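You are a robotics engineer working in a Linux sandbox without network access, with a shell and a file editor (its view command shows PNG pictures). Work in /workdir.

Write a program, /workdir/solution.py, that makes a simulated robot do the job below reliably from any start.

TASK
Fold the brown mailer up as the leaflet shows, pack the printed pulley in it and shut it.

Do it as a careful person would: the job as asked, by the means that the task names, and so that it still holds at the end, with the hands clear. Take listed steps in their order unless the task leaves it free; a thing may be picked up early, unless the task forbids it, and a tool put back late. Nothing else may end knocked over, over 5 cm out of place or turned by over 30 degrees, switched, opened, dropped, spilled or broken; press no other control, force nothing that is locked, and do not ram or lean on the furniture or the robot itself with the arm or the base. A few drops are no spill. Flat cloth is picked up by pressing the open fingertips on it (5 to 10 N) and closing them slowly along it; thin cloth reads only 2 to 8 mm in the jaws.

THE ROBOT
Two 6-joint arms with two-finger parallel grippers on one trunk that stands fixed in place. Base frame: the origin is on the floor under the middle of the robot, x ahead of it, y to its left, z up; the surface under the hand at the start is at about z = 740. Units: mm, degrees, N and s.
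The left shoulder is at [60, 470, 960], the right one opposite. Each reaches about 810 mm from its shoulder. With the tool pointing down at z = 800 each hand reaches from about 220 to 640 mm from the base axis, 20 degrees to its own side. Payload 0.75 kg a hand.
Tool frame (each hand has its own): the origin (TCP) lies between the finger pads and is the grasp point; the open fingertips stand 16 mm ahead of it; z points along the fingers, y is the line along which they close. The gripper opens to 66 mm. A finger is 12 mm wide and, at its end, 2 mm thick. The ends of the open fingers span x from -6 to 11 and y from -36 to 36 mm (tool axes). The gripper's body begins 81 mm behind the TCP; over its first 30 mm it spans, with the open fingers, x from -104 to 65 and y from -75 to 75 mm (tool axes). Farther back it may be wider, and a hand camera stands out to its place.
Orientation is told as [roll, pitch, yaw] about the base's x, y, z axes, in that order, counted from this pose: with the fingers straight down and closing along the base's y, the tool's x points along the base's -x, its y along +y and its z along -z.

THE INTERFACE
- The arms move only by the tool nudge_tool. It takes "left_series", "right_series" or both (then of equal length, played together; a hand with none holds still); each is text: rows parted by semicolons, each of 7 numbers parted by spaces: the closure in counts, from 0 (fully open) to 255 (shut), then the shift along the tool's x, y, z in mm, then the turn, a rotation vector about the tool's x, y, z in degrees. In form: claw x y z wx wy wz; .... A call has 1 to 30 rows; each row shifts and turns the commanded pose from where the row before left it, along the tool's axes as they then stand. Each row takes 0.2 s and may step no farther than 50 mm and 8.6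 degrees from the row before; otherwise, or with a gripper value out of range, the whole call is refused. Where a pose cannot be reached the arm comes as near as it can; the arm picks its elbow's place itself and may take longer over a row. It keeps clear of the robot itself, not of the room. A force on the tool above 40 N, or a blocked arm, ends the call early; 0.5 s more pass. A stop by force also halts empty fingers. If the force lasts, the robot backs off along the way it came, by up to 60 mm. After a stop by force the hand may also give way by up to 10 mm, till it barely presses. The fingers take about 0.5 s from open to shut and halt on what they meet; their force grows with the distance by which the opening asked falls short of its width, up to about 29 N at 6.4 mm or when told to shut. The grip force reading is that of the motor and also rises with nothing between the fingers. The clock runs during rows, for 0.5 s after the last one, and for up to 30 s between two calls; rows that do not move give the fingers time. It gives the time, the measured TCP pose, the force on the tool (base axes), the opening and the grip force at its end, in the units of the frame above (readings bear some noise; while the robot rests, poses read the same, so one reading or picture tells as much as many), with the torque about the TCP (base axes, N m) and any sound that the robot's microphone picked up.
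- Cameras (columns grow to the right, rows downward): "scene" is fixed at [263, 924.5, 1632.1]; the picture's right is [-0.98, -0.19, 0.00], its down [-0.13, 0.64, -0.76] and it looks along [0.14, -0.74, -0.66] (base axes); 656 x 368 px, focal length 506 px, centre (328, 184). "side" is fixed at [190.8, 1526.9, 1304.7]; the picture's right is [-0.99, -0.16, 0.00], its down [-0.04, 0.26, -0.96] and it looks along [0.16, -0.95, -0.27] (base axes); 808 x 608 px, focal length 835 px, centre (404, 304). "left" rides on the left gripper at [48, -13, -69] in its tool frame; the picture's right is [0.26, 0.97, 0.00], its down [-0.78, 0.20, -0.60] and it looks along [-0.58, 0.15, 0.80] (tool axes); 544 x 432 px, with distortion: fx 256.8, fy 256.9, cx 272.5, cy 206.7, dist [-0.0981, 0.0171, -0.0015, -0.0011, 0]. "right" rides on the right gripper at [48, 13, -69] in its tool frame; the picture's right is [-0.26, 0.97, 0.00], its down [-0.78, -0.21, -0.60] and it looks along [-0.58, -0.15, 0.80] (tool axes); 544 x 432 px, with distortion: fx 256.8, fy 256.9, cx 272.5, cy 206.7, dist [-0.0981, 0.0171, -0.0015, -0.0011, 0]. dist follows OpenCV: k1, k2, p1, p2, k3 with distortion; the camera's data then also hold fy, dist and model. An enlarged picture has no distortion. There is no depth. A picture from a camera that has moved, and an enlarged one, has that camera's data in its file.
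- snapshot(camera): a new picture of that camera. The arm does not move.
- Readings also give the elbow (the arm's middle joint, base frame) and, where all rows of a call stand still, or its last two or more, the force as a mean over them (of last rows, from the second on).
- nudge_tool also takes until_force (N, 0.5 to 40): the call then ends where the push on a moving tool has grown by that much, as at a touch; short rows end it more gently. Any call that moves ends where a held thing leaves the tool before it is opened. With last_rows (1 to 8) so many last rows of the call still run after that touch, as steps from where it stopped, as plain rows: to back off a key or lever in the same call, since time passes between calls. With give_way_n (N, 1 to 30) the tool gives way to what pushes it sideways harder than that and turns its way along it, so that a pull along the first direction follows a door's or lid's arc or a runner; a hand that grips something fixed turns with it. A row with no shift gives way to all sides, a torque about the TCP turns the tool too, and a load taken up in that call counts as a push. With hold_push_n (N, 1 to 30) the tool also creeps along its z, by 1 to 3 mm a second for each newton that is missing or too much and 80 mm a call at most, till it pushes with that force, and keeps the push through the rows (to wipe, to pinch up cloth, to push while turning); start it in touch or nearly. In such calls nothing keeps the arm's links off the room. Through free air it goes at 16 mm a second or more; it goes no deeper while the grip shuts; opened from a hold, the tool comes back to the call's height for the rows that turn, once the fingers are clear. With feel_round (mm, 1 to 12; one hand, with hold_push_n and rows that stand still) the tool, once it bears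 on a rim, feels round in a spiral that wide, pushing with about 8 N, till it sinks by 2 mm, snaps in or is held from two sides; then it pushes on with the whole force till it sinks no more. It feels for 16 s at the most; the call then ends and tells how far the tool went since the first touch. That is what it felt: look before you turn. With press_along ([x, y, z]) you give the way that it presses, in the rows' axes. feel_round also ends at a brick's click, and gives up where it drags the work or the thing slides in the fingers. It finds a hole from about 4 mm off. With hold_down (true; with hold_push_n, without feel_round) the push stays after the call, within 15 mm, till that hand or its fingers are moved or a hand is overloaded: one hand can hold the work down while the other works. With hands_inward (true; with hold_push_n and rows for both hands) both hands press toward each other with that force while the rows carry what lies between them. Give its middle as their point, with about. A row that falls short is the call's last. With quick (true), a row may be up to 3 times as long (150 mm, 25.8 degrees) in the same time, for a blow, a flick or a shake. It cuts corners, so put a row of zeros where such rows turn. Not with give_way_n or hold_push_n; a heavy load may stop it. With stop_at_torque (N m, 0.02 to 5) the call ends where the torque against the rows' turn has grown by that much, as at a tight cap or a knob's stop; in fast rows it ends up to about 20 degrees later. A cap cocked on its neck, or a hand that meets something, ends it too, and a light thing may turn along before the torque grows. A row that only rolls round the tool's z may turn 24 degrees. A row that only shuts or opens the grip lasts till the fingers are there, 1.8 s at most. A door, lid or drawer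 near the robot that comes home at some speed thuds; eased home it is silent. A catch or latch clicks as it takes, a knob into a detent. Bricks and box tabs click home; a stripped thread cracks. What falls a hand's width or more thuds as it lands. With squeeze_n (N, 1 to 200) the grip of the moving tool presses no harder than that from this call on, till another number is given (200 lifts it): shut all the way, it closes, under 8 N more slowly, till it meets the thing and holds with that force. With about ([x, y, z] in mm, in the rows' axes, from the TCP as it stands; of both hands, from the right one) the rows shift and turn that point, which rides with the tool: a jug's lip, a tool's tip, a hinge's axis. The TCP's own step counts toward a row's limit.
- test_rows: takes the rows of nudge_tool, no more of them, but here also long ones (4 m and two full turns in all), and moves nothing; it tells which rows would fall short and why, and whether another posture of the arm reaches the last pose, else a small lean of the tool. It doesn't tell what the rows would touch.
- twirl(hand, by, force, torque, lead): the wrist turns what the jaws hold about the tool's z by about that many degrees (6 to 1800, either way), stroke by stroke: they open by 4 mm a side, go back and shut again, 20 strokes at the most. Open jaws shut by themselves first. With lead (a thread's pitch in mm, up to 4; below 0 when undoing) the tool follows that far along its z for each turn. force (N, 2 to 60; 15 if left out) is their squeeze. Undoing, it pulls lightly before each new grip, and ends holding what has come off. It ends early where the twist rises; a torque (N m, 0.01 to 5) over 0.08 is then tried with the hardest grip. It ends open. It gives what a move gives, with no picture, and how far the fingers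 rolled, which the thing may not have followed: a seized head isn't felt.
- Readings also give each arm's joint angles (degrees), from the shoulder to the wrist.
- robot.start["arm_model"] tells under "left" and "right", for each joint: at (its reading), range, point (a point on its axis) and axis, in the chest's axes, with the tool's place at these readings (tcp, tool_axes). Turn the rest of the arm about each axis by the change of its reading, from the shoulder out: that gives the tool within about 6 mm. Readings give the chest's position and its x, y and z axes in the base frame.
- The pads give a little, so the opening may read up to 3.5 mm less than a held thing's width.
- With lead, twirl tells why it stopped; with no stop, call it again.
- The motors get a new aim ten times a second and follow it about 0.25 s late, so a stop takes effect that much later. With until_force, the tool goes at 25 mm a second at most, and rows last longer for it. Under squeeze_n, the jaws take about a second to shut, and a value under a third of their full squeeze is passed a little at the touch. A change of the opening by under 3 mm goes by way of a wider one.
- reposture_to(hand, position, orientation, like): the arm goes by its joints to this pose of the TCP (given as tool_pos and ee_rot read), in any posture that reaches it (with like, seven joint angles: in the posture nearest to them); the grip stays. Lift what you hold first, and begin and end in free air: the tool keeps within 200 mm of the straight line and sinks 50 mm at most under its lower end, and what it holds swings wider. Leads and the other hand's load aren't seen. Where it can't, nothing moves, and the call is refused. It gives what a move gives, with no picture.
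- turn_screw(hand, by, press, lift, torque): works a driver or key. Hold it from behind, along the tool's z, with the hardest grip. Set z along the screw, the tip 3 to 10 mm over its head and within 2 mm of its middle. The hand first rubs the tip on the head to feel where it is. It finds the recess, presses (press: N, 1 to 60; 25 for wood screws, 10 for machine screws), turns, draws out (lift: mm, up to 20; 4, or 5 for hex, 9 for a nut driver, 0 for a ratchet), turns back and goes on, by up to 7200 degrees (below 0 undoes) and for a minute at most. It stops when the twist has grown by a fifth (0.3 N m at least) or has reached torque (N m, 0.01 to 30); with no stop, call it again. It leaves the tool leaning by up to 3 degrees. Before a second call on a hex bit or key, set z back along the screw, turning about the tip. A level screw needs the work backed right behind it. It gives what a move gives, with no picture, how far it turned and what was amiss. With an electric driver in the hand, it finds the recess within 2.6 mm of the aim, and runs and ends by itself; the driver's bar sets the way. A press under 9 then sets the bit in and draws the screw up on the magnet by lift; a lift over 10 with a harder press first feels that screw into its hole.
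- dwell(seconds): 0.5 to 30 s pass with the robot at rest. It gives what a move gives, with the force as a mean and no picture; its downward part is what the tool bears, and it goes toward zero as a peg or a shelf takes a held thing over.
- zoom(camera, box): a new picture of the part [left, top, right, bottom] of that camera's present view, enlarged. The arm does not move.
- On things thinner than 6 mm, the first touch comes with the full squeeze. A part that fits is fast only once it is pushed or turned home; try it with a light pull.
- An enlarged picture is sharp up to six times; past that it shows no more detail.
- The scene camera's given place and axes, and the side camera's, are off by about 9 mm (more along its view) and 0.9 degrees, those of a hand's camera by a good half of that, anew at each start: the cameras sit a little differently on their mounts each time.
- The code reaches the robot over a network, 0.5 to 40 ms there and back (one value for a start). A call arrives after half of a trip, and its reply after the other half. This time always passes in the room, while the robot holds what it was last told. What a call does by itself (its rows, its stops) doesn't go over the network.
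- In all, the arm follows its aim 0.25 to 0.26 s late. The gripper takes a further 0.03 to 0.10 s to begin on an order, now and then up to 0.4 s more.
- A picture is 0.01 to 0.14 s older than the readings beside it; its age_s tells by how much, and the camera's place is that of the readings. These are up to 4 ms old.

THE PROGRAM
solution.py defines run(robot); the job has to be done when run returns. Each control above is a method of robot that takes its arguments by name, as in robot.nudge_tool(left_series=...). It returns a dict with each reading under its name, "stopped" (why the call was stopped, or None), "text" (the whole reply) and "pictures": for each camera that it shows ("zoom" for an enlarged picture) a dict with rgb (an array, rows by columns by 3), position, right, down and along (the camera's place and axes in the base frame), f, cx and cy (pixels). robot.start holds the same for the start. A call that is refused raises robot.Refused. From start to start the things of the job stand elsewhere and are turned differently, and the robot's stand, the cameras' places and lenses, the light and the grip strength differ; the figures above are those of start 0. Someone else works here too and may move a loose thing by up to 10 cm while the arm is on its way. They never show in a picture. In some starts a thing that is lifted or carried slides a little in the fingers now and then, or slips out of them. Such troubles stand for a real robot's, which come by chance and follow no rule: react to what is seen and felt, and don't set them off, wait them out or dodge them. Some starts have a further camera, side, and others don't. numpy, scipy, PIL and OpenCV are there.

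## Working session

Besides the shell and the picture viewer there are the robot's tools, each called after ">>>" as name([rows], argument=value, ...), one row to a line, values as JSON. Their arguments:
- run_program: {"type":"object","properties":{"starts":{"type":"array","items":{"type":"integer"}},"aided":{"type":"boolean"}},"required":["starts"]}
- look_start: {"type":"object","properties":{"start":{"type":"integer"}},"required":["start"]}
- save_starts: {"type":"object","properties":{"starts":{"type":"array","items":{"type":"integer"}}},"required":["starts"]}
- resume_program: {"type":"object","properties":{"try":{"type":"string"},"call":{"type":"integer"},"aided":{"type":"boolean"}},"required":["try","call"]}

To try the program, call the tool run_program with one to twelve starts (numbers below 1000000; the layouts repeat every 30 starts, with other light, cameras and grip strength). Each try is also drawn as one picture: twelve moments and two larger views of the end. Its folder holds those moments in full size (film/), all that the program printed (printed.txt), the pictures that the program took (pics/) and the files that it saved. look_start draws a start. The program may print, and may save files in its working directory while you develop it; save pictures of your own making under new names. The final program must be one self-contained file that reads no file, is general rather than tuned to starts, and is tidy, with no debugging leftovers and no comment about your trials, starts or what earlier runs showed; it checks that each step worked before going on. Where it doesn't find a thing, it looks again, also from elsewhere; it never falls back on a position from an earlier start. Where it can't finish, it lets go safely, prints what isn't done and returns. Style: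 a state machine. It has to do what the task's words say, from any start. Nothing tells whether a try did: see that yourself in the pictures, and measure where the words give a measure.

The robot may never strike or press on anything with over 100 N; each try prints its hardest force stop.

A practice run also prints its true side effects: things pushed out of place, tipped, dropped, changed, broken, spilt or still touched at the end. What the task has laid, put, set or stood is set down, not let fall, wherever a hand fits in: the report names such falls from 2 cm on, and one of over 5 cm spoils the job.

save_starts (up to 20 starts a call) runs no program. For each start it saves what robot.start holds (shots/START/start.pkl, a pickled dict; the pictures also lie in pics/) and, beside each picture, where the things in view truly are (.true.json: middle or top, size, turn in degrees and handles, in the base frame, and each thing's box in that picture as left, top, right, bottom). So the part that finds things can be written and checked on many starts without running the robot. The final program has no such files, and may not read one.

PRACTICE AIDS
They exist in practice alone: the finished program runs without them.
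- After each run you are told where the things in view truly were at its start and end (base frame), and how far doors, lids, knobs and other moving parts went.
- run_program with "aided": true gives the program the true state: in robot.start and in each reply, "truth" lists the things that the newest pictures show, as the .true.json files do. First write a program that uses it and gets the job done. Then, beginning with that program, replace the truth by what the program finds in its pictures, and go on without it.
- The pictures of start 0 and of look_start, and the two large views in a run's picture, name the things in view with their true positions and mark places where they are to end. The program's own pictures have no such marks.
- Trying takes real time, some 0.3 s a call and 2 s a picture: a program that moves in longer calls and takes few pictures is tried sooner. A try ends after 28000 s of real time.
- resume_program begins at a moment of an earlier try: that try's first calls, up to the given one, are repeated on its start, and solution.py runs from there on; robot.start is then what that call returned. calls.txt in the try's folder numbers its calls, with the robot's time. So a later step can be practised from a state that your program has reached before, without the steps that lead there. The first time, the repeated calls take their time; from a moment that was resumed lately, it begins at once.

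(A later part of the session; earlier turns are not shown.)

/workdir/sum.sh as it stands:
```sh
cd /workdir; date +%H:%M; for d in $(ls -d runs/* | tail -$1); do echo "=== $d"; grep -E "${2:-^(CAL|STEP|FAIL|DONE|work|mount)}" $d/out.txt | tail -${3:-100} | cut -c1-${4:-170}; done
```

>>> run_program(starts=[1,0,14,16], aided=true)

```text
start 1: the program ran to its end; ended at 254 s after 128 calls; force stops 0; side effects: none; picture: runs/045_start1/film.png
truly, at the start (base frame, mm): brown mailer middle [393.0, 18.0, 741.0], turned -96.0 degrees; printed pulley middle [562.0, 301.0, 756.0], turned 72.0 degrees; brown mailer inside top [397.0, 17.0, 743.0], turned -96.0 degrees; brown mailer right front ear middle [304.0, -83.0, 741.0], turned to -0.0 degrees (shut 90.0, open 0.0); brown mailer right outer wall middle [382.0, -97.0, 741.0], turned to -0.0 degrees (shut 90.0, open 0.0); brown mailer right wall top middle [379.0, -127.0, 741.0], turned to 0.0 degrees (shut 90.0, open 0.0); brown mailer right inner wall middle [376.0, -156.0, 741.0], turned to 0.0 degrees (shut 90.0, open 0.0); brown mailer front wall middle [313.0, 25.0, 741.0], turned to 0.0 degrees (shut 90.0, open 0.0); brown mailer right back ear middle [461.0, -98.0, 741.0], turned to 0.0 degrees (shut 90.0, open 0.0); brown mailer back wall middle [473.0, 10.0, 741.0], turned to -0.0 degrees (shut 90.0, open 0.0); brown mailer left inner wall middle [410.0, 191.0, 741.0], turned to 0.0 degrees (shut 90.0, open 0.0); brown mailer left wall top middle [407.0, 162.0, 741.0], turned to 0.0 degrees (shut 90.0, open 0.0); brown mailer left front ear middle [325.0, 133.0, 741.0], turned to -0.0 degrees (shut 90.0, open 0.0); brown mailer left outer wall middle [404.0, 132.0, 741.0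], turned to -0.0 degrees (shut 90.0, open 0.0); brown mailer right lid wing middle [543.0, -94.0, 741.0], turned to 0.0 degrees (shut 90.0, open 0.0); brown mailer lid middle [552.0, 2.0, 741.0], turned to -0.0 degrees (shut 90.0, open 0.0)
truly, at the end (base frame, mm): brown mailer middle [380.0, -8.0, 751.0], turned -97.0 degrees; printed pulley middle [562.0, 301.0, 756.0], turned 72.0 degrees; brown mailer inside top [384.0, -8.0, 751.0], turned -97.0 degrees; brown mailer left front ear middle [341.0, 106.0, 785.0], turned to -3.2 degrees (shut 90.0, open 0.0); brown mailer right front ear middle [312.0, -108.0, 785.0], turned to -8.4 degrees (shut 90.0, open 0.0); brown mailer right inner wall middle [358.0, -181.0, 751.0], turned to -0.0 degrees (shut 90.0, open 0.0); brown mailer right wall top middle [362.0, -152.0, 751.0], turned to -0.0 degrees (shut 90.0, open 0.0); brown mailer left wall top middle [398.0, 136.0, 751.0], turned to 0.8 degrees (shut 90.0, open 0.0); brown mailer left inner wall middle [402.0, 165.0, 751.0], turned to -0.0 degrees (shut 90.0, open 0.0); brown mailer front wall middle [329.0, -1.0, 786.0], turned to 85.5 degrees (shut 90.0, open 0.0); brown mailer left outer wall middle [394.0, 106.0, 751.0], turned to 0.0 degrees (shut 90.0, open 0.0); brown mailer right outer wall middle [365.0, -122.0, 751.0], turned to 0.2 degrees (shut 90.0, open 0.0); brown mailer left back ear middle [471.0, 89.0, 746.0], turned to 10.7 degrees (shut 90.0, open 0.0); brown mailer right back ear middle [444.0, -125.0, 742.0], turned to 1.0 degrees (shut 90.0, open 0.0); brown mailer back wall middle [459.0, -18.0, 742.0], turned to 9.5 degrees (shut 90.0, open 0.0); brown mailer right lid wing middle [526.0, -123.0, 742.0], turned to 0.6 degrees (shut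 90.0, open 0.0)
truly, parts that move: brown mailer right front ear turns from 90 (shut) to 0 (open) degrees: -0 at the start, -20.3 to -0 on the way, -8.4 at the end; brown mailer right outer wall turns from 90 (shut) to 0 (open) degrees: -0 at the start, -0 to 1 on the way, 0.2 at the end; brown mailer right wall top turns from 90 (shut) to 0 (open) degrees: 0 at the start, 0 to 0 on the way, -0 at the end; brown mailer right inner wall turns from 90 (shut) to 0 (open) degrees: 0 at the start, 0 to 0 on the way, -0 at the end; brown mailer front wall turns from 90 (shut) to 0 (open) degrees: 0 at the start, 0 to 143.5 on the way, 85.5 at the end; brown mailer right back ear turns from 90 (shut) to 0 (open) degrees: 0 at the start, 0 to 1.1 on the way, 1 at the end; brown mailer back wall turns from 90 (shut) to 0 (open) degrees: -0 at the start, -0 to 39.8 on the way, 9.5 at the end; brown mailer left inner wall turns from 90 (shut) to 0 (open) degrees: 0 at the start, 0 to 0 on the way, -0 at the end

start 0: the program ran to its end; ended at 294 s after 146 calls; force stops 0; side effects: none; picture: runs/045_start0/film.png
truly, at the start (base frame, mm): brown mailer middle [392.0, -29.0, 741.0], turned -110.0 degrees; printed pulley middle [548.0, 286.0, 756.0], turned 83.0 degrees; brown mailer inside top [396.0, -30.0, 743.0], turned -110.0 degrees; brown mailer left inner wall middle [452.0, 134.0, 741.0], turned to 0.0 degrees (shut 90.0, open 0.0); brown mailer right outer wall middle [352.0, -137.0, 741.0], turned to -0.0 degrees (shut 90.0, open 0.0); brown mailer right front ear middle [280.0, -103.0, 741.0], turned to -0.0 degrees (shut 90.0, open 0.0); order tray middle [548.0, 286.0, 745.0], turned 83.0 degrees; brown mailer right wall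 top middle [342.0, -165.0, 741.0], turned to 0.0 degrees (shut 90.0, open 0.0); brown mailer left wall top middle [442.0, 107.0, 741.0], turned to 0.0 degrees (shut 90.0, open 0.0); brown mailer right inner wall middle [331.0, -192.0, 741.0], turned to 0.0 degrees (shut 90.0, open 0.0); brown mailer front wall middle [317.0, -1.0, 741.0], turned to 0.0 degrees (shut 90.0, open 0.0); brown mailer right back ear middle [428.0, -158.0, 741.0], turned to 0.0 degrees (shut 90.0, open 0.0); brown mailer left front ear middle [355.0, 100.0, 741.0], turned to -0.0 degrees (shut 90.0, open 0.0); brown mailer left outer wall middle [432.0, 79.0, 741.0], turned to -0.0 degrees (shut 90.0, open 0.0); brown mailer back wall middle [468.0, -57.0, 741.0], turned to -0.0 degrees (shut 90.0, open 0.0); brown mailer right lid wing middle [509.0, -175.0, 741.0], turned to 0.0 degrees (shut 90.0, open 0.0)
truly, at the end (base frame, mm): brown mailer middle [381.0, -21.0, 752.0], turned -105.0 degrees; printed pulley middle [548.0, 286.0, 756.0], turned 83.0 degrees; brown mailer inside top [385.0, -22.0, 753.0], turned -105.0 degrees; brown mailer left front ear middle [359.0, 98.0, 788.0], turned to -3.1 degrees (shut 90.0, open 0.0); brown mailer right front ear middle [304.0, -112.0, 788.0], turned to -0.6 degrees (shut 90.0, open 0.0); brown mailer right inner wall middle [336.0, -189.0, 753.0], turned to -0.0 degrees (shut 90.0, open 0.0); brown mailer right wall top middle [343.0, -160.0, 753.0], turned to -0.0 degrees (shut 90.0, open 0.0); brown mailer right outer wall middle [351.0, -132.0, 753.0], turned to 0.7 degrees (shut 90.0, open 0.0); brown mailer front wall middle [332.0, -7.0, 789.0], turned to 84.2 degrees (shut 90.0, open 0.0); brown mailer left wall top middle [419.0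, 119.0, 753.0], turned to 1.0 degrees (shut 90.0, open 0.0); brown mailer left inner wall middle [426.0, 148.0, 753.0], turned to -0.0 degrees (shut 90.0, open 0.0); brown mailer left outer wall middle [411.0, 90.0, 752.0], turned to 0.1 degrees (shut 90.0, open 0.0); brown mailer right back ear middle [428.0, -146.0, 742.0], turned to 0.8 degrees (shut 90.0, open 0.0); brown mailer left back ear middle [484.0, 63.0, 747.0], turned to 12.2 degrees (shut 90.0, open 0.0); brown mailer back wall middle [458.0, -41.0, 742.0], turned to 11.7 degrees (shut 90.0, open 0.0); brown mailer right lid wing middle [510.0, -155.0, 742.0], turned to 0.3 degrees (shut 90.0, open 0.0)
truly, parts that move: brown mailer left inner wall turns from 90 (shut) to 0 (open) degrees: 0 at the start, 0 to 0 on the way, -0 at the end; brown mailer right outer wall turns from 90 (shut) to 0 (open) degrees: -0 at the start, -0 to 1 on the way, 0.7 at the end; brown mailer right front ear turns from 90 (shut) to 0 (open) degrees: -0 at the start, -14.2 to -0 on the way, -0.6 at the end; brown mailer right wall top turns from 90 (shut) to 0 (open) degrees: 0 at the start, 0 to 0 on the way, -0 at the end; brown mailer left wall top turns from 90 (shut) to 0 (open) degrees: 0 at the start, 0 to 1.4 on the way, 1 at the end; brown mailer right inner wall turns from 90 (shut) to 0 (open) degrees: 0 at the start, 0 to 0 on the way, -0 at the end; brown mailer front wall turns from 90 (shut) to 0 (open) degrees: 0 at the start, 0 to 141.5 on the way, 84.2 at the end; brown mailer right back ear turns from 90 (shut) to 0 (open) degrees: 0 at the start, 0 to 0.8 on the way, 0.8 at the end

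start 14: the program ran to its end; ended at 265 s after 133 calls; force stops 0; side effects: none; picture: runs/045_start14/film.png
truly, at the start (base frame, mm): brown mailer middle [257.0, -7.0, 741.0], turned -92.0 degrees; printed pulley middle [449.0, 318.0, 756.0], turned 101.0 degrees; brown mailer inside top [261.0, -7.0, 743.0], turned -92.0 degrees; order tray middle [449.0, 318.0, 745.0], turned 101.0 degrees; brown mailer right outer wall middle [254.0, -122.0, 741.0], turned to -0.0 degrees (shut 90.0, open 0.0); brown mailer right back ear middle [333.0, -118.0, 741.0], turned to 0.0 degrees (shut 90.0, open 0.0); brown mailer right wall top middle [253.0, -152.0, 741.0], turned to 0.0 degrees (shut 90.0, open 0.0); brown mailer back wall middle [338.0, -10.0, 741.0], turned to -0.0 degrees (shut 90.0, open 0.0); brown mailer right inner wall middle [252.0, -181.0, 741.0], turned to 0.0 degrees (shut 90.0, open 0.0); brown mailer right front ear middle [175.0, -113.0, 741.0], turned to -0.0 degrees (shut 90.0, open 0.0); brown mailer front wall middle [177.0, -5.0, 741.0], turned to 0.0 degrees (shut 90.0, open 0.0); brown mailer right lid wing middle [415.0, -108.0, 741.0], turned to 0.0 degrees (shut 90.0, open 0.0); brown mailer lid middle [417.0, -12.0, 741.0], turned to -0.0 degrees (shut 90.0, open 0.0); brown mailer left inner wall middle [262.0, 167.0, 741.0], turned to 0.0 degrees (shut 90.0, open 0.0); brown mailer left wall top middle [262.0, 138.0, 741.0], turned to 0.0 degrees (shut 90.0, open 0.0); brown mailer left back ear middle [340.0, 99.0, 741.0], turned to 0.0 degrees (shut 90.0, open 0.0)
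truly, at the end (base frame, mm): brown mailer middle [363.0, -9.0, 751.0], turned -92.0 degrees; printed pulley middle [449.0, 318.0, 756.0], turned 101.0 degrees; brown mailer inside top [368.0, -9.0, 752.0], turned -92.0 degrees; brown mailer left front ear middle [315.0, 101.0, 785.0], turned to -3.1 degrees (shut 90.0, open 0.0); brown mailer right front ear middle [305.0, -115.0, 785.0], turned to -7.4 degrees (shut 90.0, open 0.0); brown mailer left inner wall middle [370.0, 165.0, 752.0], turned to -0.0 degrees (shut 90.0, open 0.0); brown mailer left wall top middle [369.0, 136.0, 751.0], turned to 1.1 degrees (shut 90.0, open 0.0); brown mailer right inner wall middle [357.0, -183.0, 751.0], turned to -0.0 degrees (shut 90.0, open 0.0); brown mailer left outer wall middle [368.0, 106.0, 751.0], turned to 0.0 degrees (shut 90.0, open 0.0); brown mailer right wall top middle [358.0, -154.0, 751.0], turned to -0.0 degrees (shut 90.0, open 0.0); brown mailer right outer wall middle [359.0, -124.0, 751.0], turned to 0.2 degrees (shut 90.0, open 0.0); brown mailer front wall middle [312.0, -7.0, 786.0], turned to 85.2 degrees (shut 90.0, open 0.0); brown mailer left back ear middle [446.0, 96.0, 747.0], turned to 10.8 degrees (shut 90.0, open 0.0); brown mailer right back ear middle [437.0, -121.0, 742.0], turned to 0.7 degrees (shut 90.0, open 0.0); order tray middle [449.0, 318.0, 745.0], turned 101.0 degrees; brown mailer back wall middle [443.0, -12.0, 742.0], turned to 10.8 degrees (shut 90.0, open 0.0)
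truly, parts that move: brown mailer right outer wall turns from 90 (shut) to 0 (open) degrees: -0 at the start, -0 to 1 on the way, 0.2 at the end; brown mailer right back ear turns from 90 (shut) to 0 (open) degrees: 0 at the start, 0 to 0.7 on the way, 0.7 at the end; brown mailer right wall top turns from 90 (shut) to 0 (open) degrees: 0 at the start, 0 to 0 on the way, -0 at the end; brown mailer back wall turns from 90 (shut) to 0 (open) degrees: -0 at the start, -0 to 42.8 on the way, 10.8 at the end; brown mailer right inner wall turns from 90 (shut) to 0 (open) degrees: 0 at the start, 0 to 0 on the way, -0 at the end; brown mailer right front ear turns from 90 (shut) to 0 (open) degrees: -0 at the start, -19.2 to -0 on the way, -7.4 at the end; brown mailer front wall turns from 90 (shut) to 0 (open) degrees: 0 at the start, 0 to 143.1 on the way, 85.2 at the end; brown mailer right lid wing turns from 90 (shut) to 0 (open) degrees: 0 at the start, 0 to 0.3 on the way, 0.3 at the end

start 16: the program ran to its end; ended at 115 s after 78 calls; force stops 0; side effects: po box is still touched; picture: runs/045_start16/film.png
truly, at the start (base frame, mm): brown mailer middle [355.0, 66.0, 741.0], turned -82.0 degrees; printed pulley middle [345.0, 341.0, 756.0], turned 176.0 degrees; brown mailer inside top [359.0, 67.0, 743.0], turned -82.0 degrees; brown mailer right outer wall middle [372.0, -48.0, 741.0], turned to -0.0 degrees (shut 90.0, open 0.0); brown mailer right wall top middle [377.0, -77.0, 741.0], turned to 0.0 degrees (shut 90.0, open 0.0); brown mailer right front ear middle [293.0, -53.0, 741.0], turned to -0.0 degrees (shut 90.0, open 0.0); brown mailer right inner wall middle [381.0, -106.0, 741.0], turned to 0.0 degrees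 (shut 90.0, open 0.0); order tray middle [345.0, 341.0, 745.0], turned 176.0 degrees; brown mailer right back ear middle [450.0, -29.0, 741.0], turned to 0.0 degrees (shut 90.0, open 0.0); brown mailer front wall middle [276.0, 54.0, 741.0], turned to 0.0 degrees (shut 90.0, open 0.0); brown mailer back wall middle [435.0, 78.0, 741.0], turned to -0.0 degrees (shut 90.0, open 0.0); brown mailer right lid wing middle [528.0, -5.0, 741.0], turned to 0.0 degrees (shut 90.0, open 0.0); brown mailer left inner wall middle [330.0, 239.0, 741.0], turned to 0.0 degrees (shut 90.0, open 0.0); brown mailer left back ear middle [418.0, 185.0, 741.0], turned to 0.0 degrees (shut 90.0, open 0.0); brown mailer lid middle [513.0, 90.0, 741.0], turned to -0.0 degrees (shut 90.0, open 0.0); brown mailer left wall top middle [334.0, 210.0, 741.0], turned to 0.0 degrees (shut 90.0, open 0.0)
truly, at the end (base frame, mm): brown mailer middle [366.0, -8.0, 741.0], turned -89.0 degrees; printed pulley middle [345.0, 341.0, 756.0], turned 176.0 degrees; brown mailer inside top [370.0, -8.0, 743.0], turned -89.0 degrees; brown mailer left front ear middle [285.0, 98.0, 748.0], turned to 15.5 degrees (shut 90.0, open 0.0); brown mailer front wall middle [286.0, -10.0, 742.0], turned to 0.7 degrees (shut 90.0, open 0.0); brown mailer left outer wall middle [364.0, 107.0, 742.0], turned to 0.0 degrees (shut 90.0, open 0.0); brown mailer left wall top middle [363.0, 137.0, 742.0], turned to -0.0 degrees (shut 90.0, open 0.0); brown mailer left inner wall middle [363.0, 166.0, 742.0], turned to -0.0 degrees (shut 90.0, open 0.0); brown mailer right outer wall middle [368.0, -123.0, 742.0], turned to 0.1 degrees (shut 90.0, open 0.0); brown mailer back wall middle [447.0, -7.0, 742.0], turned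 to 0.0 degrees (shut 90.0, open 0.0); brown mailer right front ear middle [289.0, -118.0, 742.0], turned to 0.0 degrees (shut 90.0, open 0.0); brown mailer right wall top middle [368.0, -153.0, 742.0], turned to -0.0 degrees (shut 90.0, open 0.0); brown mailer right back ear middle [447.0, -115.0, 742.0], turned to 0.2 degrees (shut 90.0, open 0.0); brown mailer left back ear middle [443.0, 102.0, 742.0], turned to 0.0 degrees (shut 90.0, open 0.0); brown mailer right inner wall middle [369.0, -182.0, 742.0], turned to -0.0 degrees (shut 90.0, open 0.0); brown mailer lid middle [525.0, -5.0, 742.0], turned to 0.0 degrees (shut 90.0, open 0.0)
truly, parts that move: brown mailer right outer wall turns from 90 (shut) to 0 (open) degrees: -0 at the start, -0 to 0.1 on the way, 0.1 at the end; brown mailer right wall top turns from 90 (shut) to 0 (open) degrees: 0 at the start, 0 to 0 on the way, -0 at the end; brown mailer right front ear turns from 90 (shut) to 0 (open) degrees: -0 at the start, -0 to -0 on the way, 0 at the end; brown mailer right inner wall turns from 90 (shut) to 0 (open) degrees: 0 at the start, 0 to 0 on the way, -0 at the end; brown mailer right back ear turns from 90 (shut) to 0 (open) degrees: 0 at the start, 0 to 0.2 on the way, 0.2 at the end; brown mailer front wall turns from 90 (shut) to 0 (open) degrees: 0 at the start, 0 to 0.7 on the way, 0.7 at the end; brown mailer back wall turns from 90 (shut) to 0 (open) degrees: -0 at the start, -0 to -0 on the way, 0 at the end; brown mailer right lid wing turns from 90 (shut) to 0 (open) degrees: 0 at the start, 0 to 0.1 on the way, 0.1 at the end
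```

```bash
sh /workdir/sum.sh 4 '^(CAL|LOOK|FAIL|DONE|work|mount|.*Trouble|.*Error)'
```

```text
20:04
=== runs/045_start0
mount 0.9393939393939394
mount 0.9545454545454546
CAL (392.0 -29.0 -20.0)  (391.1 -23.8 -20.1) 
work [364 -20 -5] [545 292 744]
CAL (376.0 -26.0 -15.0)  (375.2 -21.6 -14.2) 
LOOK #72 (375.2 -19.6 -13.0) F=15 lfe=10
LOOK #85 (375.2 -20.6 -14.0) F=18 lfe=10
LOOK #105 (378.2 -19.6 -15.0) F=84 lfe=-3
LOOK #131 (379.2 -16.6 -16.0) F=84 B=8 lfe=-3 lbe=12
LOOK #144 (380.2 -16.6 -15.0) F=84 B=12 lfe=-3 lbe=12
FAIL , in exp
AssertionError
=== runs/045_start1
mount 0.9696969696969697
mount 0.9696969696969697
CAL (393.0 18.0 -6.0)  (396.7 19.8 -5.2) 
work [364 -20 -5] [560 306 744]
CAL (375.0 -11.0 -6.0)  (377.5 -9.6 -5.9) 
LOOK #68 (378.5 -8.6 -6.0) F=15 lfe=10
LOOK #81 (379.5 -9.6 -7.0) F=19 lfe=13
LOOK #101 (381.5 -7.6 -8.0) F=86 lfe=-3 rfe=-8
LOOK #126 (382.5 -6.6 -7.0) F=86 B=10 lfe=-3 rfe=-8 lbe=11
FAIL , in exp
AssertionError
=== runs/045_start14
mount 0.9545454545454546
mount 0.9696969696969697
CAL (257.0 -7.0 -2.0)  (257.2 -13.2 -2.5) 
work [364 -20 -5] [455 310 744]
CAL (352.0 -12.0 -2.0)  (352.1 -18.6 -2.3) 
LOOK #69 (352.1 -17.6 0.0) F=16 lfe=10
LOOK #82 (356.1 -17.6 0.0) F=16 lfe=10
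LOOK #102 (362.1 -16.6 -2.0) F=85 lfe=-3 rfe=-7
LOOK #131 (363.1 -15.6 -2.0) F=85 B=11 lfe=-3 rfe=-7 lbe=11
FAIL , in exp
AssertionError
=== runs/045_start16
mount 0.9848484848484849
mount 1.0
CAL (355.0 66.0 8.0)  (358.5 66.7 8.6) 
work [364 -20 -5] [347 341 744]
CAL (366.0 -8.0 0.0)  (369.0 -7.3 -0.3) 
FAIL *args); J.look()
    raise Trouble("the %s did not come up" % panel)
<run_path>.Trouble: the left front ear did not come up
```

```bash
cd /workdir/dev; wc -l *.py; cat p1_arm.py
```

```text
    13 a1.py
    18 a2.py
    35 a3.py
    29 a4.py
    50 a5.py
    39 a6.py
    11 an.py
    80 dbg.py
    80 dry.py
    10 e.py
    24 e1.py
    15 e10.py
    25 e2.py
    12 e3.py
    18 e4.py
    21 e5.py
    15 e6.py
    14 e7.py
    17 e8.py
    18 e9.py
     9 e_full.py
     8 e_rest.py
    80 lib0.py
     7 mk.py
     9 off.py
   311 p1_arm.py
   103 p2_cal.py
    65 p3_flat.py
   128 p3_see.py
   129 p4_box.py
   394 p5_job.py
   127 p6_run.py
    17 t.py
    14 t2.py
     8 t3.py
    49 vis0.py
  2002 total
import re

import cv2
import numpy as np
from scipy.ndimage import map_coordinates
from scipy.optimize import least_squares
from scipy.spatial.transform import Rotation

# ---------------------------------------------------------------- geometry helpers

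HANDS = ("left", "right")
SIDE = {"left": 1, "right": -1}
OTHER = {"left": "right", "right": "left"}
TABLE_Z = 740.0
UP = np.array([0.0, 0.0, 1.0])
TOOL_DOWN = np.diag([-1.0, 1.0, -1.0])


def vec(*values):
    return np.array(values, float)


def unit(v):
    return np.asarray(v, float) / np.linalg.norm(v)


def cosd(a):
    return np.cos(np.radians(a))


def sind(a):
    return np.sin(np.radians(a))


def cross(a, b):
    return a[..., [1, 2, 0]] * b[..., [2, 0, 1]] - a[..., [2, 0, 1]] * b[..., [1, 2, 0]]


def turn(rotvec):
    """Rotation matrix of a rotation vector in degrees."""
    w = np.radians(np.asarray(rotvec, float))
    angle = np.sqrt(w @ w)
    if angle < 1e-12:
        return np.eye(3)
    x, y, z = w / angle
    k = np.array([[0, -z, y], [z, 0, -x], [-y, x, 0]])
    return np.eye(3) + np.sin(angle) * k + (1 - np.cos(angle)) * k @ k


def turned(matrices, vectors):
    return (matrices @ vectors[..., None])[..., 0]


def turn_of(matrix):
    return np.degrees(Rotation.from_matrix(matrix).as_rotvec())


def nearest_rotation(matrix):
    return Rotation.from_matrix(matrix).as_matrix()


def tool_axes(z, x=None, y=None):
    """Tool orientation with the fingers along z and its x (or y) as near as can be to the given one."""
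    z = unit(z)
    if x is None:
        x = cross(np.asarray(y, float), z)
    x = np.asarray(x, float)
    x = unit(x - z * (x @ z))
    return np.column_stack([x, cross(z, x), z])


# ---------------------------------------------------------------- arms

TIP = vec(4.0, 0.0, 15.5)                       # middle of the fingertips, tool frame
WRIST_TO_TIP = vec(4.0, 0.0, 215.5)
REACH = 585.0                                   # from the shoulder to the wrist, with a margin
JOINTS = [0, 1, 3, 4, 5, 6]                     # the third reading is no real joint
STIFFNESS = vec(43, 265, 227, 78, 37, 10.4)     # N m per radian
FRICTION_LAG = vec(0.30, 0.60, 0.50, 0.15, 0.17, 0.35)   # degrees
SAG = vec(0, 0.125, 0.125, 0.6, 0.8, 0)         # degrees per N m of the arm's own weight
LINK_MASS = vec(0.8, 0.8, 0.3, 0.4, 0.7)
# Spread of the unknowns: joint zeros, shift and tilt of the arm's foot, flex under its weight.
ERROR_SPREAD = vec(1, 1, 1, 3, 3, 4, 4, 4, 2, 0.4, 0.4, 0.1, 0.001, 0.08, 0.15, 0.4, 0.4, 0.001)


def claw_for(opening):
    return int(round(np.clip(255 * (1 - opening / 66), 0, 255)))


class Arm:
    """One arm: kinematics, the errors of its readings, and what it was last told."""

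    def __init__(self, name, start):
        model = start["arm_model"][name]
        chest = vec(0, 0, round(start["chest position"][2]))
        self.name = name
        self.zero = np.array(model["at"])[JOINTS]
        self.limits = np.array(model["range"])[JOINTS]
        self.points = np.array(model["point"])[JOINTS] + chest
        self.axes = np.array([unit(a) for a in np.array(model["axis"])[JOINTS]])
        self.tool = nearest_rotation(np.array(model["tool_axes"]).T)
        self.tip = np.array(model["tcp"]) + chest + self.tool @ TIP
        self.shoulder = self.points[1]
        self.errors = np.zeros(len(ERROR_SPREAD))
        self.mount = None
        self.q = self.zero.copy()
        self.read(start)
        self.claw = claw_for(self.opening)
        self.adopt_reading()
        self.trim = np.zeros(6)

    def chain(self, q):
        """Fingertip, tool axes, joint places and joint axes at these joint angles."""
        rot, shift, points, axes = np.eye(3), np.zeros(3), [], []
        for point, axis, angle in zip(self.points, self.axes, q - self.zero):
            points.append(rot @ point + shift)
            axes.append(rot @ axis)
            rot = rot @ turn(axis * angle)
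            shift = points[-1] - rot @ point
        return rot @ self.tip + shift, rot @ self.tool, np.array(points), np.array(axes)

    @staticmethod
    def weight_torque(tip, rot, points, axes):
        centres = np.vstack([(points[1:5] + points[2:6]) / 2, tip - rot @ vec(14, 0, 115)])
        carried = np.triu(np.ones((6, 5)), -1) * LINK_MASS
        lever = carried @ centres - carried.sum(1)[:, None] * points
        return 9.81e-3 * (cross(lever, -UP) * axes).sum(1)

    def true_pose(self, q, errors=None):
        """Where fingertip and tool really are when the joints read q."""
        e = self.errors if errors is None else errors
        tip, rot = self.chain(q + e[:6] + e[12:] * self.weight_torque(*self.chain(q)))[:2]
        tilt = turn(e[9:12])
        return self.shoulder + tilt @ (tip - self.shoulder) + e[6:9], tilt @ rot

    def camera_pose(self, q, errors=None):
        tip, rot = self.true_pose(q, errors)
        return tip + rot @ (self.mount[0] - TIP), rot @ self.mount[1]

    def solve(self, tip, rot, q, pose_of=None):
        """Joint readings near q that give this pose, and how far short they fall (mm)."""
        pose_of = pose_of or self.true_pose
        for _ in range(40):
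            at, axes_at = pose_of(q)[:2]
            miss = np.r_[tip - at, 200 * np.radians(turn_of(rot @ axes_at.T))]
            if np.linalg.norm(miss) < 0.03:
                break
            at, _, points, axes = self.chain(q)
            jac = np.r_[cross(axes, at - points).T, 200 * axes.T]
            step = np.degrees(np.linalg.solve(jac.T @ jac + 20 * np.eye(6), jac.T @ miss))
            q = np.clip(q + step * min(1, 15 / np.abs(step).max()), *self.limits.T)
        return q, np.linalg.norm(miss)

    def within_reach(self, tip, rot):
        """These tool axes, leaned toward the shoulder as far as the arm needs to reach tip."""
        for _ in range(80):
            if np.linalg.norm(tip - rot @ WRIST_TO_TIP - self.shoulder) < REACH:
                break
            rot = turn(unit(cross(rot[:, 2], tip - self.shoulder))) @ rot
        return rot

    def way_round(self, start, goal):
        """Poses on the straight line between two poses, the wrist turning within its limits."""
        q0 = self.solve(start.tip, self.within_reach(start.tip, start.rot), self.aim_q)[0]
        rot = self.within_reach(goal.tip, goal.rot)
        found = [self.solve(goal.tip, rot, np.r_[q0[:3], 0, 60, roll]) for roll in (-110, 0, 110)]
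        q1 = min(found, key=lambda f: f[1] + (f[0][4] < 0))[0]
        count = int(np.abs(q1 - q0)[3:].max() // 30) + 1
        return [Pose(start.tip + (goal.tip - start.tip) * f, self.true_pose(q0 + (q1 - q0) * f)[1], goal.opening)
                for f in np.arange(1, count) / count] + [goal]

    def read(self, reply):
        n = self.name
        self.read_rot = Rotation.from_euler("xyz", reply[n + "_ee_rot"], degrees=True).as_matrix() @ TOOL_DOWN
        self.read_tcp = np.array(reply[n + "_tool_pos"], float)
        self.q = np.array(reply[n + "_joint angles"], float)[JOINTS]
        self.opening = reply[n + "_opening"]
        self.force = np.array(reply.get(n + "_mean force", reply[n + "_wrist_force"]), float)

    def adopt_reading(self):
        """After a stop the robot takes the measured pose as its command."""
        at, axes_at = self.chain(self.q - SAG * self.weight_torque(*self.chain(self.q)))[:2]
        self.command = (at - axes_at @ TIP, axes_at)
        self.aim_q = self.q.copy()
        self.aim = self.true_pose(self.q)
        self.slack = np.zeros(6)
        self.push = np.zeros(3)

    @property
    def pose(self):
        return self.true_pose(self.q)

    @property
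    def felt(self):
        """The force that the fingertip exerts, from how far the soft joints lag behind their aim."""
        at, _, points, axes = self.chain(self.q)
        levers = cross(axes, at - points)
        give = levers.T @ (levers / STIFFNESS[:, None]) / 1000 + 0.5 * np.eye(3)
        return self.push + np.linalg.solve(give, self.aim[0] - self.pose[0])

    def row_to(self, tip, rot, claw, push):
        """The row that brings the fingertip to this pose, pushing with this force (N)."""
        q, _ = self.solve(tip, rot, self.aim_q)
        self.slack = np.clip(self.slack + (q - self.aim_q) / 0.08, -1, 1)
        at, axes_at, points, axes = self.chain(q)
        torque = cross(axes, at - points) @ push / 1000
        lead = (FRICTION_LAG * self.slack - SAG * self.weight_torque(at, axes_at, points, axes)
                + np.degrees(torque / STIFFNESS) + self.trim)
        at, axes_at = self.chain(q + lead)[:2]
        tcp = at - axes_at @ TIP
        last_tcp, last_rot = self.command
        step = np.round(np.r_[last_rot.T @ (tcp - last_tcp), turn_of(last_rot.T @ axes_at)], 3)
        step[3:] *= min(1, 8.55 / (np.linalg.norm(step[3:]) + 1e-9))
        self.command = (tcp, last_rot @ turn(step[3:]))
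        self.aim, self.aim_q, self.claw, self.push = (tip, rot), q, claw, push
        return "%d " % claw + " ".join("%.3f" % s for s in step)


class Trouble(Exception):
    """A step did not go as planned."""


class Pose:
    """Aim for a hand: fingertip, tool axes, opening (mm) and push (N); None keeps what it was."""

    def __init__(self, tip=None, rot=None, opening=None, push=None):
        self.tip, self.rot, self.opening, self.push = tip, rot, opening, push


class Body:
    """Moves both hands through fingertip poses in the room's true coordinates."""

    clicks = 0

    def __init__(self, robot):
        self.robot = robot
        self.arms = {h: Arm(h, robot.start) for h in HANDS}
        self.reply = robot.start

    def take(self, reply):
        self.reply = reply
        self.clicks += str(reply.get("heard")).count("click")
        for arm in self.arms.values():
            arm.read(reply)

    def reposture(self, hand, tcp):
        self.take(self.robot.reposture_to(hand=hand, position=list(map(float, tcp)), orientation=[0, 0, 0]))
        arm = self.arms[hand]
        arm.adopt_reading()
        if not self.reply["stopped"]:
            arm.command = (np.array(tcp, float), TOOL_DOWN)

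    def move(self, ways, step=25.0, rest=0, **options):
        """Plays each hand's poses, leg by leg together."""
        ways = {h: w if isinstance(w, list) else [w] for h, w in ways.items()}
        rows = {h: [] for h in ways}
        last = {h: (*self.arms[h].aim, self.arms[h].claw, self.arms[h].push) for h in ways}
        for leg in range(max(map(len, ways.values()))):
            goal, count = {}, 1
            for h, way in ways.items():
                p = way[leg] if leg < len(way) else Pose()
                wanted = (p.tip, p.rot, None if p.opening is None else claw_for(p.opening), p.push)
                tip, rot, claw, push = (old if new is None else new for old, new in zip(last[h], wanted))
                goal[h] = (tip, self.arms[h].within_reach(tip, rot), claw, push)
                count = max(count, np.linalg.norm(goal[h][0] - last[h][0]) / step,
                            np.linalg.norm(turn_of(last[h][1].T @ goal[h][1])) / 7.5,
                            np.linalg.norm(goal[h][3] - last[h][3]) / 6)
            count = int(np.ceil(count))
            for h in ways:
                (tip0, rot0, _, push0), (tip1, rot1, claw, push1) = last[h], goal[h]
                swing = turn_of(rot0.T @ rot1)
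                rows[h] += [(tip0 + (tip1 - tip0) * f, rot0 @ turn(swing * f), claw, push0 + (push1 - push0) * f)
                            for f in np.arange(1, count + 1) / count]
            last = goal
        self.play({h: r + r[-1:] * rest for h, r in rows.items()}, options)

    def play(self, rows, options):
        """Sends the rows. A jolt on a hand that only bears down is no reason to give up."""
        count = max(map(len, rows.values()))
        bearing = {h: rows.get(h, [(*arm.aim, arm.claw, arm.push)] * count)
                   for h, arm in self.arms.items() if arm.push[2] < -10}
        first = jolts = 0
        while first < count:
            series = {h + "_series": "; ".join(self.arms[h].row_to(*row) for row in r[first:first + 30])
                      for h, r in rows.items()}
            self.take(self.robot.nudge_tool(**series, **options))
            stop = self.reply["stopped"] or next((key for key in self.reply if "out of reach" in key), None)
            if not stop:
                first += 30
                continue
            for arm in self.arms.values():
                arm.adopt_reading()
            where, jolts = re.search(r"row (\d+) \((\w+) hand", stop), jolts + 1
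            print('STOP', stop[:60])
            if not where or jolts > 2 or not (self.arms[where[2]].opening > 1 if "left the tool" in stop else where[2] in bearing):
                raise Trouble(stop)
            first, rows = min(first + int(where[1]), count) - 1, {**rows, **bearing}
            if any(np.linalg.norm(r[first][0] - self.arms[h].pose[0]) > 30 for h, r in rows.items()):
                raise Trouble(stop)

    def settle(self, hand, tolerance=0.7):
        """In free air, trims the command till the fingertip rests on its aim."""
        arm = self.arms[hand]
        for attempt in range(4):
            if np.linalg.norm(arm.aim[0] - arm.pose[0]) < tolerance:
                break
            miss = arm.aim_q - arm.q
            overshot = miss * arm.slack < 0
            arm.trim = np.clip(arm.trim + np.clip(miss, -0.3, 0.3) * np.where(overshot, 0.3, 0.8), -0.6, 0.6)
            arm.slack = np.where(np.abs(miss) > 0.07, np.sign(miss), arm.slack)
            self.move({hand: Pose()})
```

```bash
cd /workdir/dev; cat p4_box.py p2_cal.py
```

```text
# ---------------------------------------------------------------- the mailer

# The blank's own frame: origin under the middle of its floor, u toward the lid, v to the left.
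MID = 1.5                                       # half the card's thickness; the creases lie there


def mirrored(half):
    return half + [(u, -v) for u, v in half[::-1] if v]


def blank_panels():
    """For each panel: its parent, a point of its crease, the way it runs from there, its outline."""
    panels = {
        "floor": (None, None, None, mirrored([(-54, 88.4), (54.2, 88.4)])),
        "front": ("floor", (-54, 0), (-1, 0),
                  mirrored([(-97, 0), (-98, 4.5), (-101, 8.3), (-107, 10.3), (-107, 85), (-54, 85)])),
        "back": ("floor", (54.2, 0), (1, 0), mirrored([(54.2, 85), (107.1, 85)])),
        "lid": ("back", (107.1, 0), (1, 0), mirrored([(107.1, 77.3), (211.6, 77.3)])),
        "flap": ("lid", (211.6, 0), (1, 0),
                 mirrored([(211.6, 72.5), (238, 72.3), (247, 70), (254, 64.5), (258, 58), (259, 50)]))}
    ear = [(105, 85), (103.5, 112), (90.5, 136), (62, 136), (58.3, 132), (56.5, 85)]
    for hand, s in SIDE.items():
        for name, parent, crease, outline in (
                ("front ear", "front", 85, [(-u, v) for u, v in ear]),
                ("back ear", "back", 85, ear[::-1]),
                ("outer", "floor", 88.4, [(-55.5, 88.4), (-55.5, 141.3), (55.5, 141.3), (55.5, 88.4)]),
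                ("top", hand + " outer", 141.3, [(-51, 141.3), (-50.5, 148), (50.5, 148), (51, 141.3)]),
                ("inner", hand + " top", 148, [(-50.5, 148), (-48.5, 200), (48.5, 200), (50.5, 148)]),
                ("wing", "lid", 77.3,
                 [(110, 77.3), (114.8, 91), (123, 101), (134, 110), (155, 121.5), (191, 121.5), (205, 77.3)])):
            panels[hand + " " + name] = (parent, (0, s * crease), (0, s), [(u, s * v) for u, v in outline][::s])
    return panels


PANELS = blank_panels()
NAMES = list(PANELS)
MAP_CORNER = vec(-120, -215)


def panel_map():
    """The number of the panel on each square millimetre of the flat blank, or -1."""
    numbers = np.full((390, 430), -1, np.int16)
    for number, name in enumerate(NAMES):
        corners = (np.array(PANELS[name][3]) - MAP_CORNER)[:, ::-1]
        cv2.fillPoly(numbers, [np.round(corners * 8).astype(np.int32)], number, shift=3)
    return numbers


PANEL_MAP = panel_map()


def panel_at(points):
    cells = np.clip(points[..., :2] - MAP_CORNER + 0.5, 0, vec(*PANEL_MAP.shape) - 1).astype(int)
    return PANEL_MAP[cells[..., 0], cells[..., 1]]


def panel_edges():
    """Points along the panels' edges: panel number, place on the flat blank, the way out of the panel."""
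    rows = []
    for number, name in enumerate(NAMES):
        corners = np.array([(u, v, MID) for u, v in PANELS[name][3]])
        sense = np.sign(cross(corners, np.roll(corners, -1, 0))[:, 2].sum())
        for a, b in zip(corners, np.roll(corners, -1, 0)):
            count = int(np.linalg.norm(b - a) / 4.5)
            for point in a + (b - a) * (np.arange(count)[:, None] + 0.5) / max(count, 1):
                on_tab = abs(point[1]) > 199 and 15 < abs(point[0]) < 42
                if not on_tab:
                    rows.append((number, point, sense * cross(unit(b - a), UP)))
    return [np.array(column) for column in zip(*rows)]


EDGE_PANEL, EDGE_POINT, EDGE_OUT = panel_edges()


class Mailer:
    """Where the mailer lies (x, y, yaw) and how far each crease is folded."""

    def __init__(self, place, angles=None):
        self.place = np.array(place, float)
        self.angles = dict(angles or {name: 0.0 for name in PANELS})
        self.frames = {"floor": (turn([0, 0, place[2]]), vec(place[0], place[1], TABLE_Z))}
        self.axes = self.frames["floor"][0]

    def folded(self, angles):
        return Mailer(self.place, {**self.angles, **angles})

    def frame(self, name):
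        if name not in self.frames:
            parent, crease, way, _ = PANELS[name]
            rot, shift = self.frame(parent)
            fold, pivot = turn(self.angles[name] * vec(way[1], -way[0], 0)), vec(*crease, MID)
            self.frames[name] = rot @ fold, shift + rot @ (pivot - fold @ pivot)
        return self.frames[name]

    def at(self, u, v, z, panel="floor"):
        """Where the point is now that lies at u, v, z while the blank is flat and rides on this panel."""
        rot, shift = self.frame(panel)
        return rot @ vec(u, v, z) + shift

    def tool(self, lean_u, lean_v, x):
        """Tool axes with the wrist leaning toward u and v by these degrees and x near that way."""
        return self.axes @ tool_axes(-vec(*np.tan(np.radians([lean_u, lean_v])), 1), x=[*x, 0])

    def all_frames(self):
        return [np.array(column) for column in zip(*map(self.frame, NAMES))]

    def first_hit(self, eye, points):
        """Where the rays from eye through points first meet a panel (1 is at the point), and which."""
        rots, shifts = self.all_frames()
        start, rays = ((eye - shifts)[:, None] @ rots), (points - eye) @ rots
        share = (MID - start[..., 2]) / (rays[..., 2] + 1e-9)
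        met = (panel_at(start + rays * share[..., None]) == np.arange(len(NAMES))[:, None]) & (share > 0)
        share = np.where(met, share, np.inf)
        return share.min(0), share.argmin(0)

    def edges_from(self, eye):
        """The edge points in sight: panel, flat place, place, tangent, and whether they are on the outline."""
        rots, shifts = (a[EDGE_PANEL] for a in self.all_frames())
        middles, outs = turned(rots, EDGE_POINT) + shifts, turned(rots, EDGE_OUT)
        tangents = cross(rots[:, :, 2], outs)
        beside = cross(tangents, middles - eye)
        sense = np.sign((beside * outs).sum(1, keepdims=True))
        beside *= sense / (np.linalg.norm(beside, axis=1, keepdims=True) + 1e-9)
        face = MID * np.sign((beside * rots[:, :, 2]).sum(1, keepdims=True))
        points = middles + face * rots[:, :, 2]
        seen = (1 - self.first_hit(eye, points)[0]) * np.linalg.norm(points - eye, axis=1) < 2
        outline = np.all([np.isinf(self.first_hit(eye, points + gap * beside)[0]) for gap in (1.5, 5)], 0)
        return [a[seen] for a in (EDGE_PANEL, EDGE_POINT + face * UP, points, tangents * sense, outline)]

# ---------------------------------------------------------------- cameras

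class View:
    """A picture with its lens; pos and rot are the camera's place and axes."""

    def __init__(self, picture):
        self.rgb = picture["rgb"]
        self.height, self.width = self.rgb.shape[:2]
        self.focal = vec(picture["f"], picture.get("fy", picture["f"]))
        self.centre = vec(picture["cx"], picture["cy"]) - 0.5
        self.dist = np.array(picture.get("dist", np.zeros(5)), float)
        self.pos = np.array(picture["position"], float)
        self.rot = nearest_rotation(np.column_stack([picture[k] for k in ("right", "down", "along")]))
        self.hand = self.q = None
        smooth = cv2.GaussianBlur(self.rgb.astype(np.float32), (0, 0), 0.7)
        red, green, blue = np.log(smooth + 4).transpose(2, 0, 1)
        self.bright, self.shade = smooth.max(2), (red + green) / 2
        self.green = green - np.maximum(red, blue)
        cool = (red - blue)[(self.bright > 70) & (red < blue + 0.02) & (self.green < 0.1)]
        table = np.median(cool[cool < np.percentile(cool, 20) + 0.12]) if cool.size > 2000 else -0.22
        self.tint = (red - blue - table) / 0.76         # 0 on the blue table, 1 on the brown card
        dark = (self.bright < 75) & (np.abs(cv2.blur(self.tint, (3, 3)) - 0.42) < 0.27)
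        self.robot = cv2.dilate(cv2.erode(dark.astype(np.uint8), np.ones((4, 4))), np.ones((11, 11)))
        self.card = np.interp(self.tint, [0.2, 0.7, 0.85], [-1, -0.3, 1]) * (1 - self.robot) * (self.green < 0.1)

    def project(self, points, pose=None):
        pos, rot = pose or (self.pos, self.rot)
        d = (points - pos) @ rot
        depth = np.maximum(d[..., 2], 1e-3)
        x, y = d[..., 0] / depth, d[..., 1] / depth
        k1, k2, p1, p2, k3 = self.dist
        r2 = np.minimum(x * x + y * y, 4)
        gain = 1 + r2 * (k1 + r2 * (k2 + r2 * k3))
        xs, ys = np.clip(x, -2, 2), np.clip(y, -2, 2)
        bent = np.stack([x * gain + 2 * p1 * xs * ys + p2 * (r2 + 2 * xs * xs),
                         y * gain + p1 * (r2 + 2 * ys * ys) + 2 * p2 * xs * ys], -1)
        return self.centre + self.focal * bent

    def inside(self, px, margin=4):
        return ((px[..., 0] > margin) & (px[..., 0] < self.width - 1 - margin)
                & (px[..., 1] > margin) & (px[..., 1] < self.height - 1 - margin))

    def edge_normals(self, points, tangents, pose=None):
        px = self.project(points, pose)
        along = self.project(points + 0.3 * tangents, pose) - px
        normals = np.column_stack([along[:, 1], -along[:, 0]])
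        return px, normals / (np.linalg.norm(normals, axis=1, keepdims=True) + 1e-9)


def sample(image, px, order=1):
    return map_coordinates(image, [px[..., 1], px[..., 0]], order=order, mode="nearest")


def find_steps(image, px, normals, reach, low, high):
    """Along each normal, where the picture (clipped to low..high) rises most, and by how much."""
    s = np.arange(-reach - 1, reach + 1.01, 0.5)
    profile = sample(image, px[:, None] + normals[:, None] * s[:, None])
    clipped = np.clip(profile, low, high)
    rise, slope, s = clipped[:, 4:] - clipped[:, :-4], profile[:, 4:] - profile[:, :-4], s[2:-2]
    best = ((rise + 0.1 * slope) * (1 - 0.4 * np.abs(s) / reach)).argmax(1)
    rows = np.arange(len(px))
    weight = np.maximum(slope - 0.5 * slope[rows, best][:, None], 0) * (np.abs(s - s[best][:, None]) < 2.6)
    offset = (weight * s).sum(1) / (weight.sum(1) + 1e-9)
    return px + normals * offset[:, None], rise[rows, best]


# Edges of one finger that a hand camera sees against the background: ends (tool frame), samples.
FINGER_EDGES = (((8.9, 2.0, 15.5), (19.0, 24.0, -34.5), 14),
                ((-0.9, 0.0, 15.5), (8.9, 0.0, 15.5), 5),
                ((-19.0, 5.06, -34.5), (-0.9, 0.0, 15.5), 14))


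def finger_edge_points(opening):
    points, tangents = [], []
    for side in (-1, 1):
        for a, b, count in FINGER_EDGES:
            a, b = np.array(a), np.array(b)
            p = a + (b - a) * ((np.arange(count) + 1.2) / (count + 1.4))[:, None]
            points.append((p + vec(0, opening / 2 - 0.08, 0)) * vec(1, side, 1))
            tangents.append(np.tile(unit(b - a) * vec(side, 1, side), (count, 1)))
    return np.vstack(points), np.vstack(tangents)


def fit_mount(nominal, view, opening):
    """A hand camera's true place in the tool frame, from where it sees its own fingers."""
    x = np.zeros(6)

    def mount(x):
        return nominal[0] + x[:3], nominal[1] @ turn(x[3:])

    def misfit(x):
        return np.r_[((view.project(points[ok], mount(x)) - hits[ok]) * normals[ok]).sum(1),
                     x * vec(0.07, 0.07, 0.07, 0.6, 0.6, 0.6) * reach / 3]

    points, tangents = finger_edge_points(opening)
    for reach in (45, 30, 20, 12, 6, 4, 3):
        px, normals = view.edge_normals(points, tangents, mount(x))
        hits, rise = find_steps(view.bright, px, normals, reach, 55, 110)
        ok = (rise > 15) & view.inside(px)
        fit = least_squares(misfit, x, loss="cauchy", f_scale=reach / 6)
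        x = fit.x
    return mount(x), (np.abs(fit.fun[:-6]) < 0.6).sum() / len(points)
```

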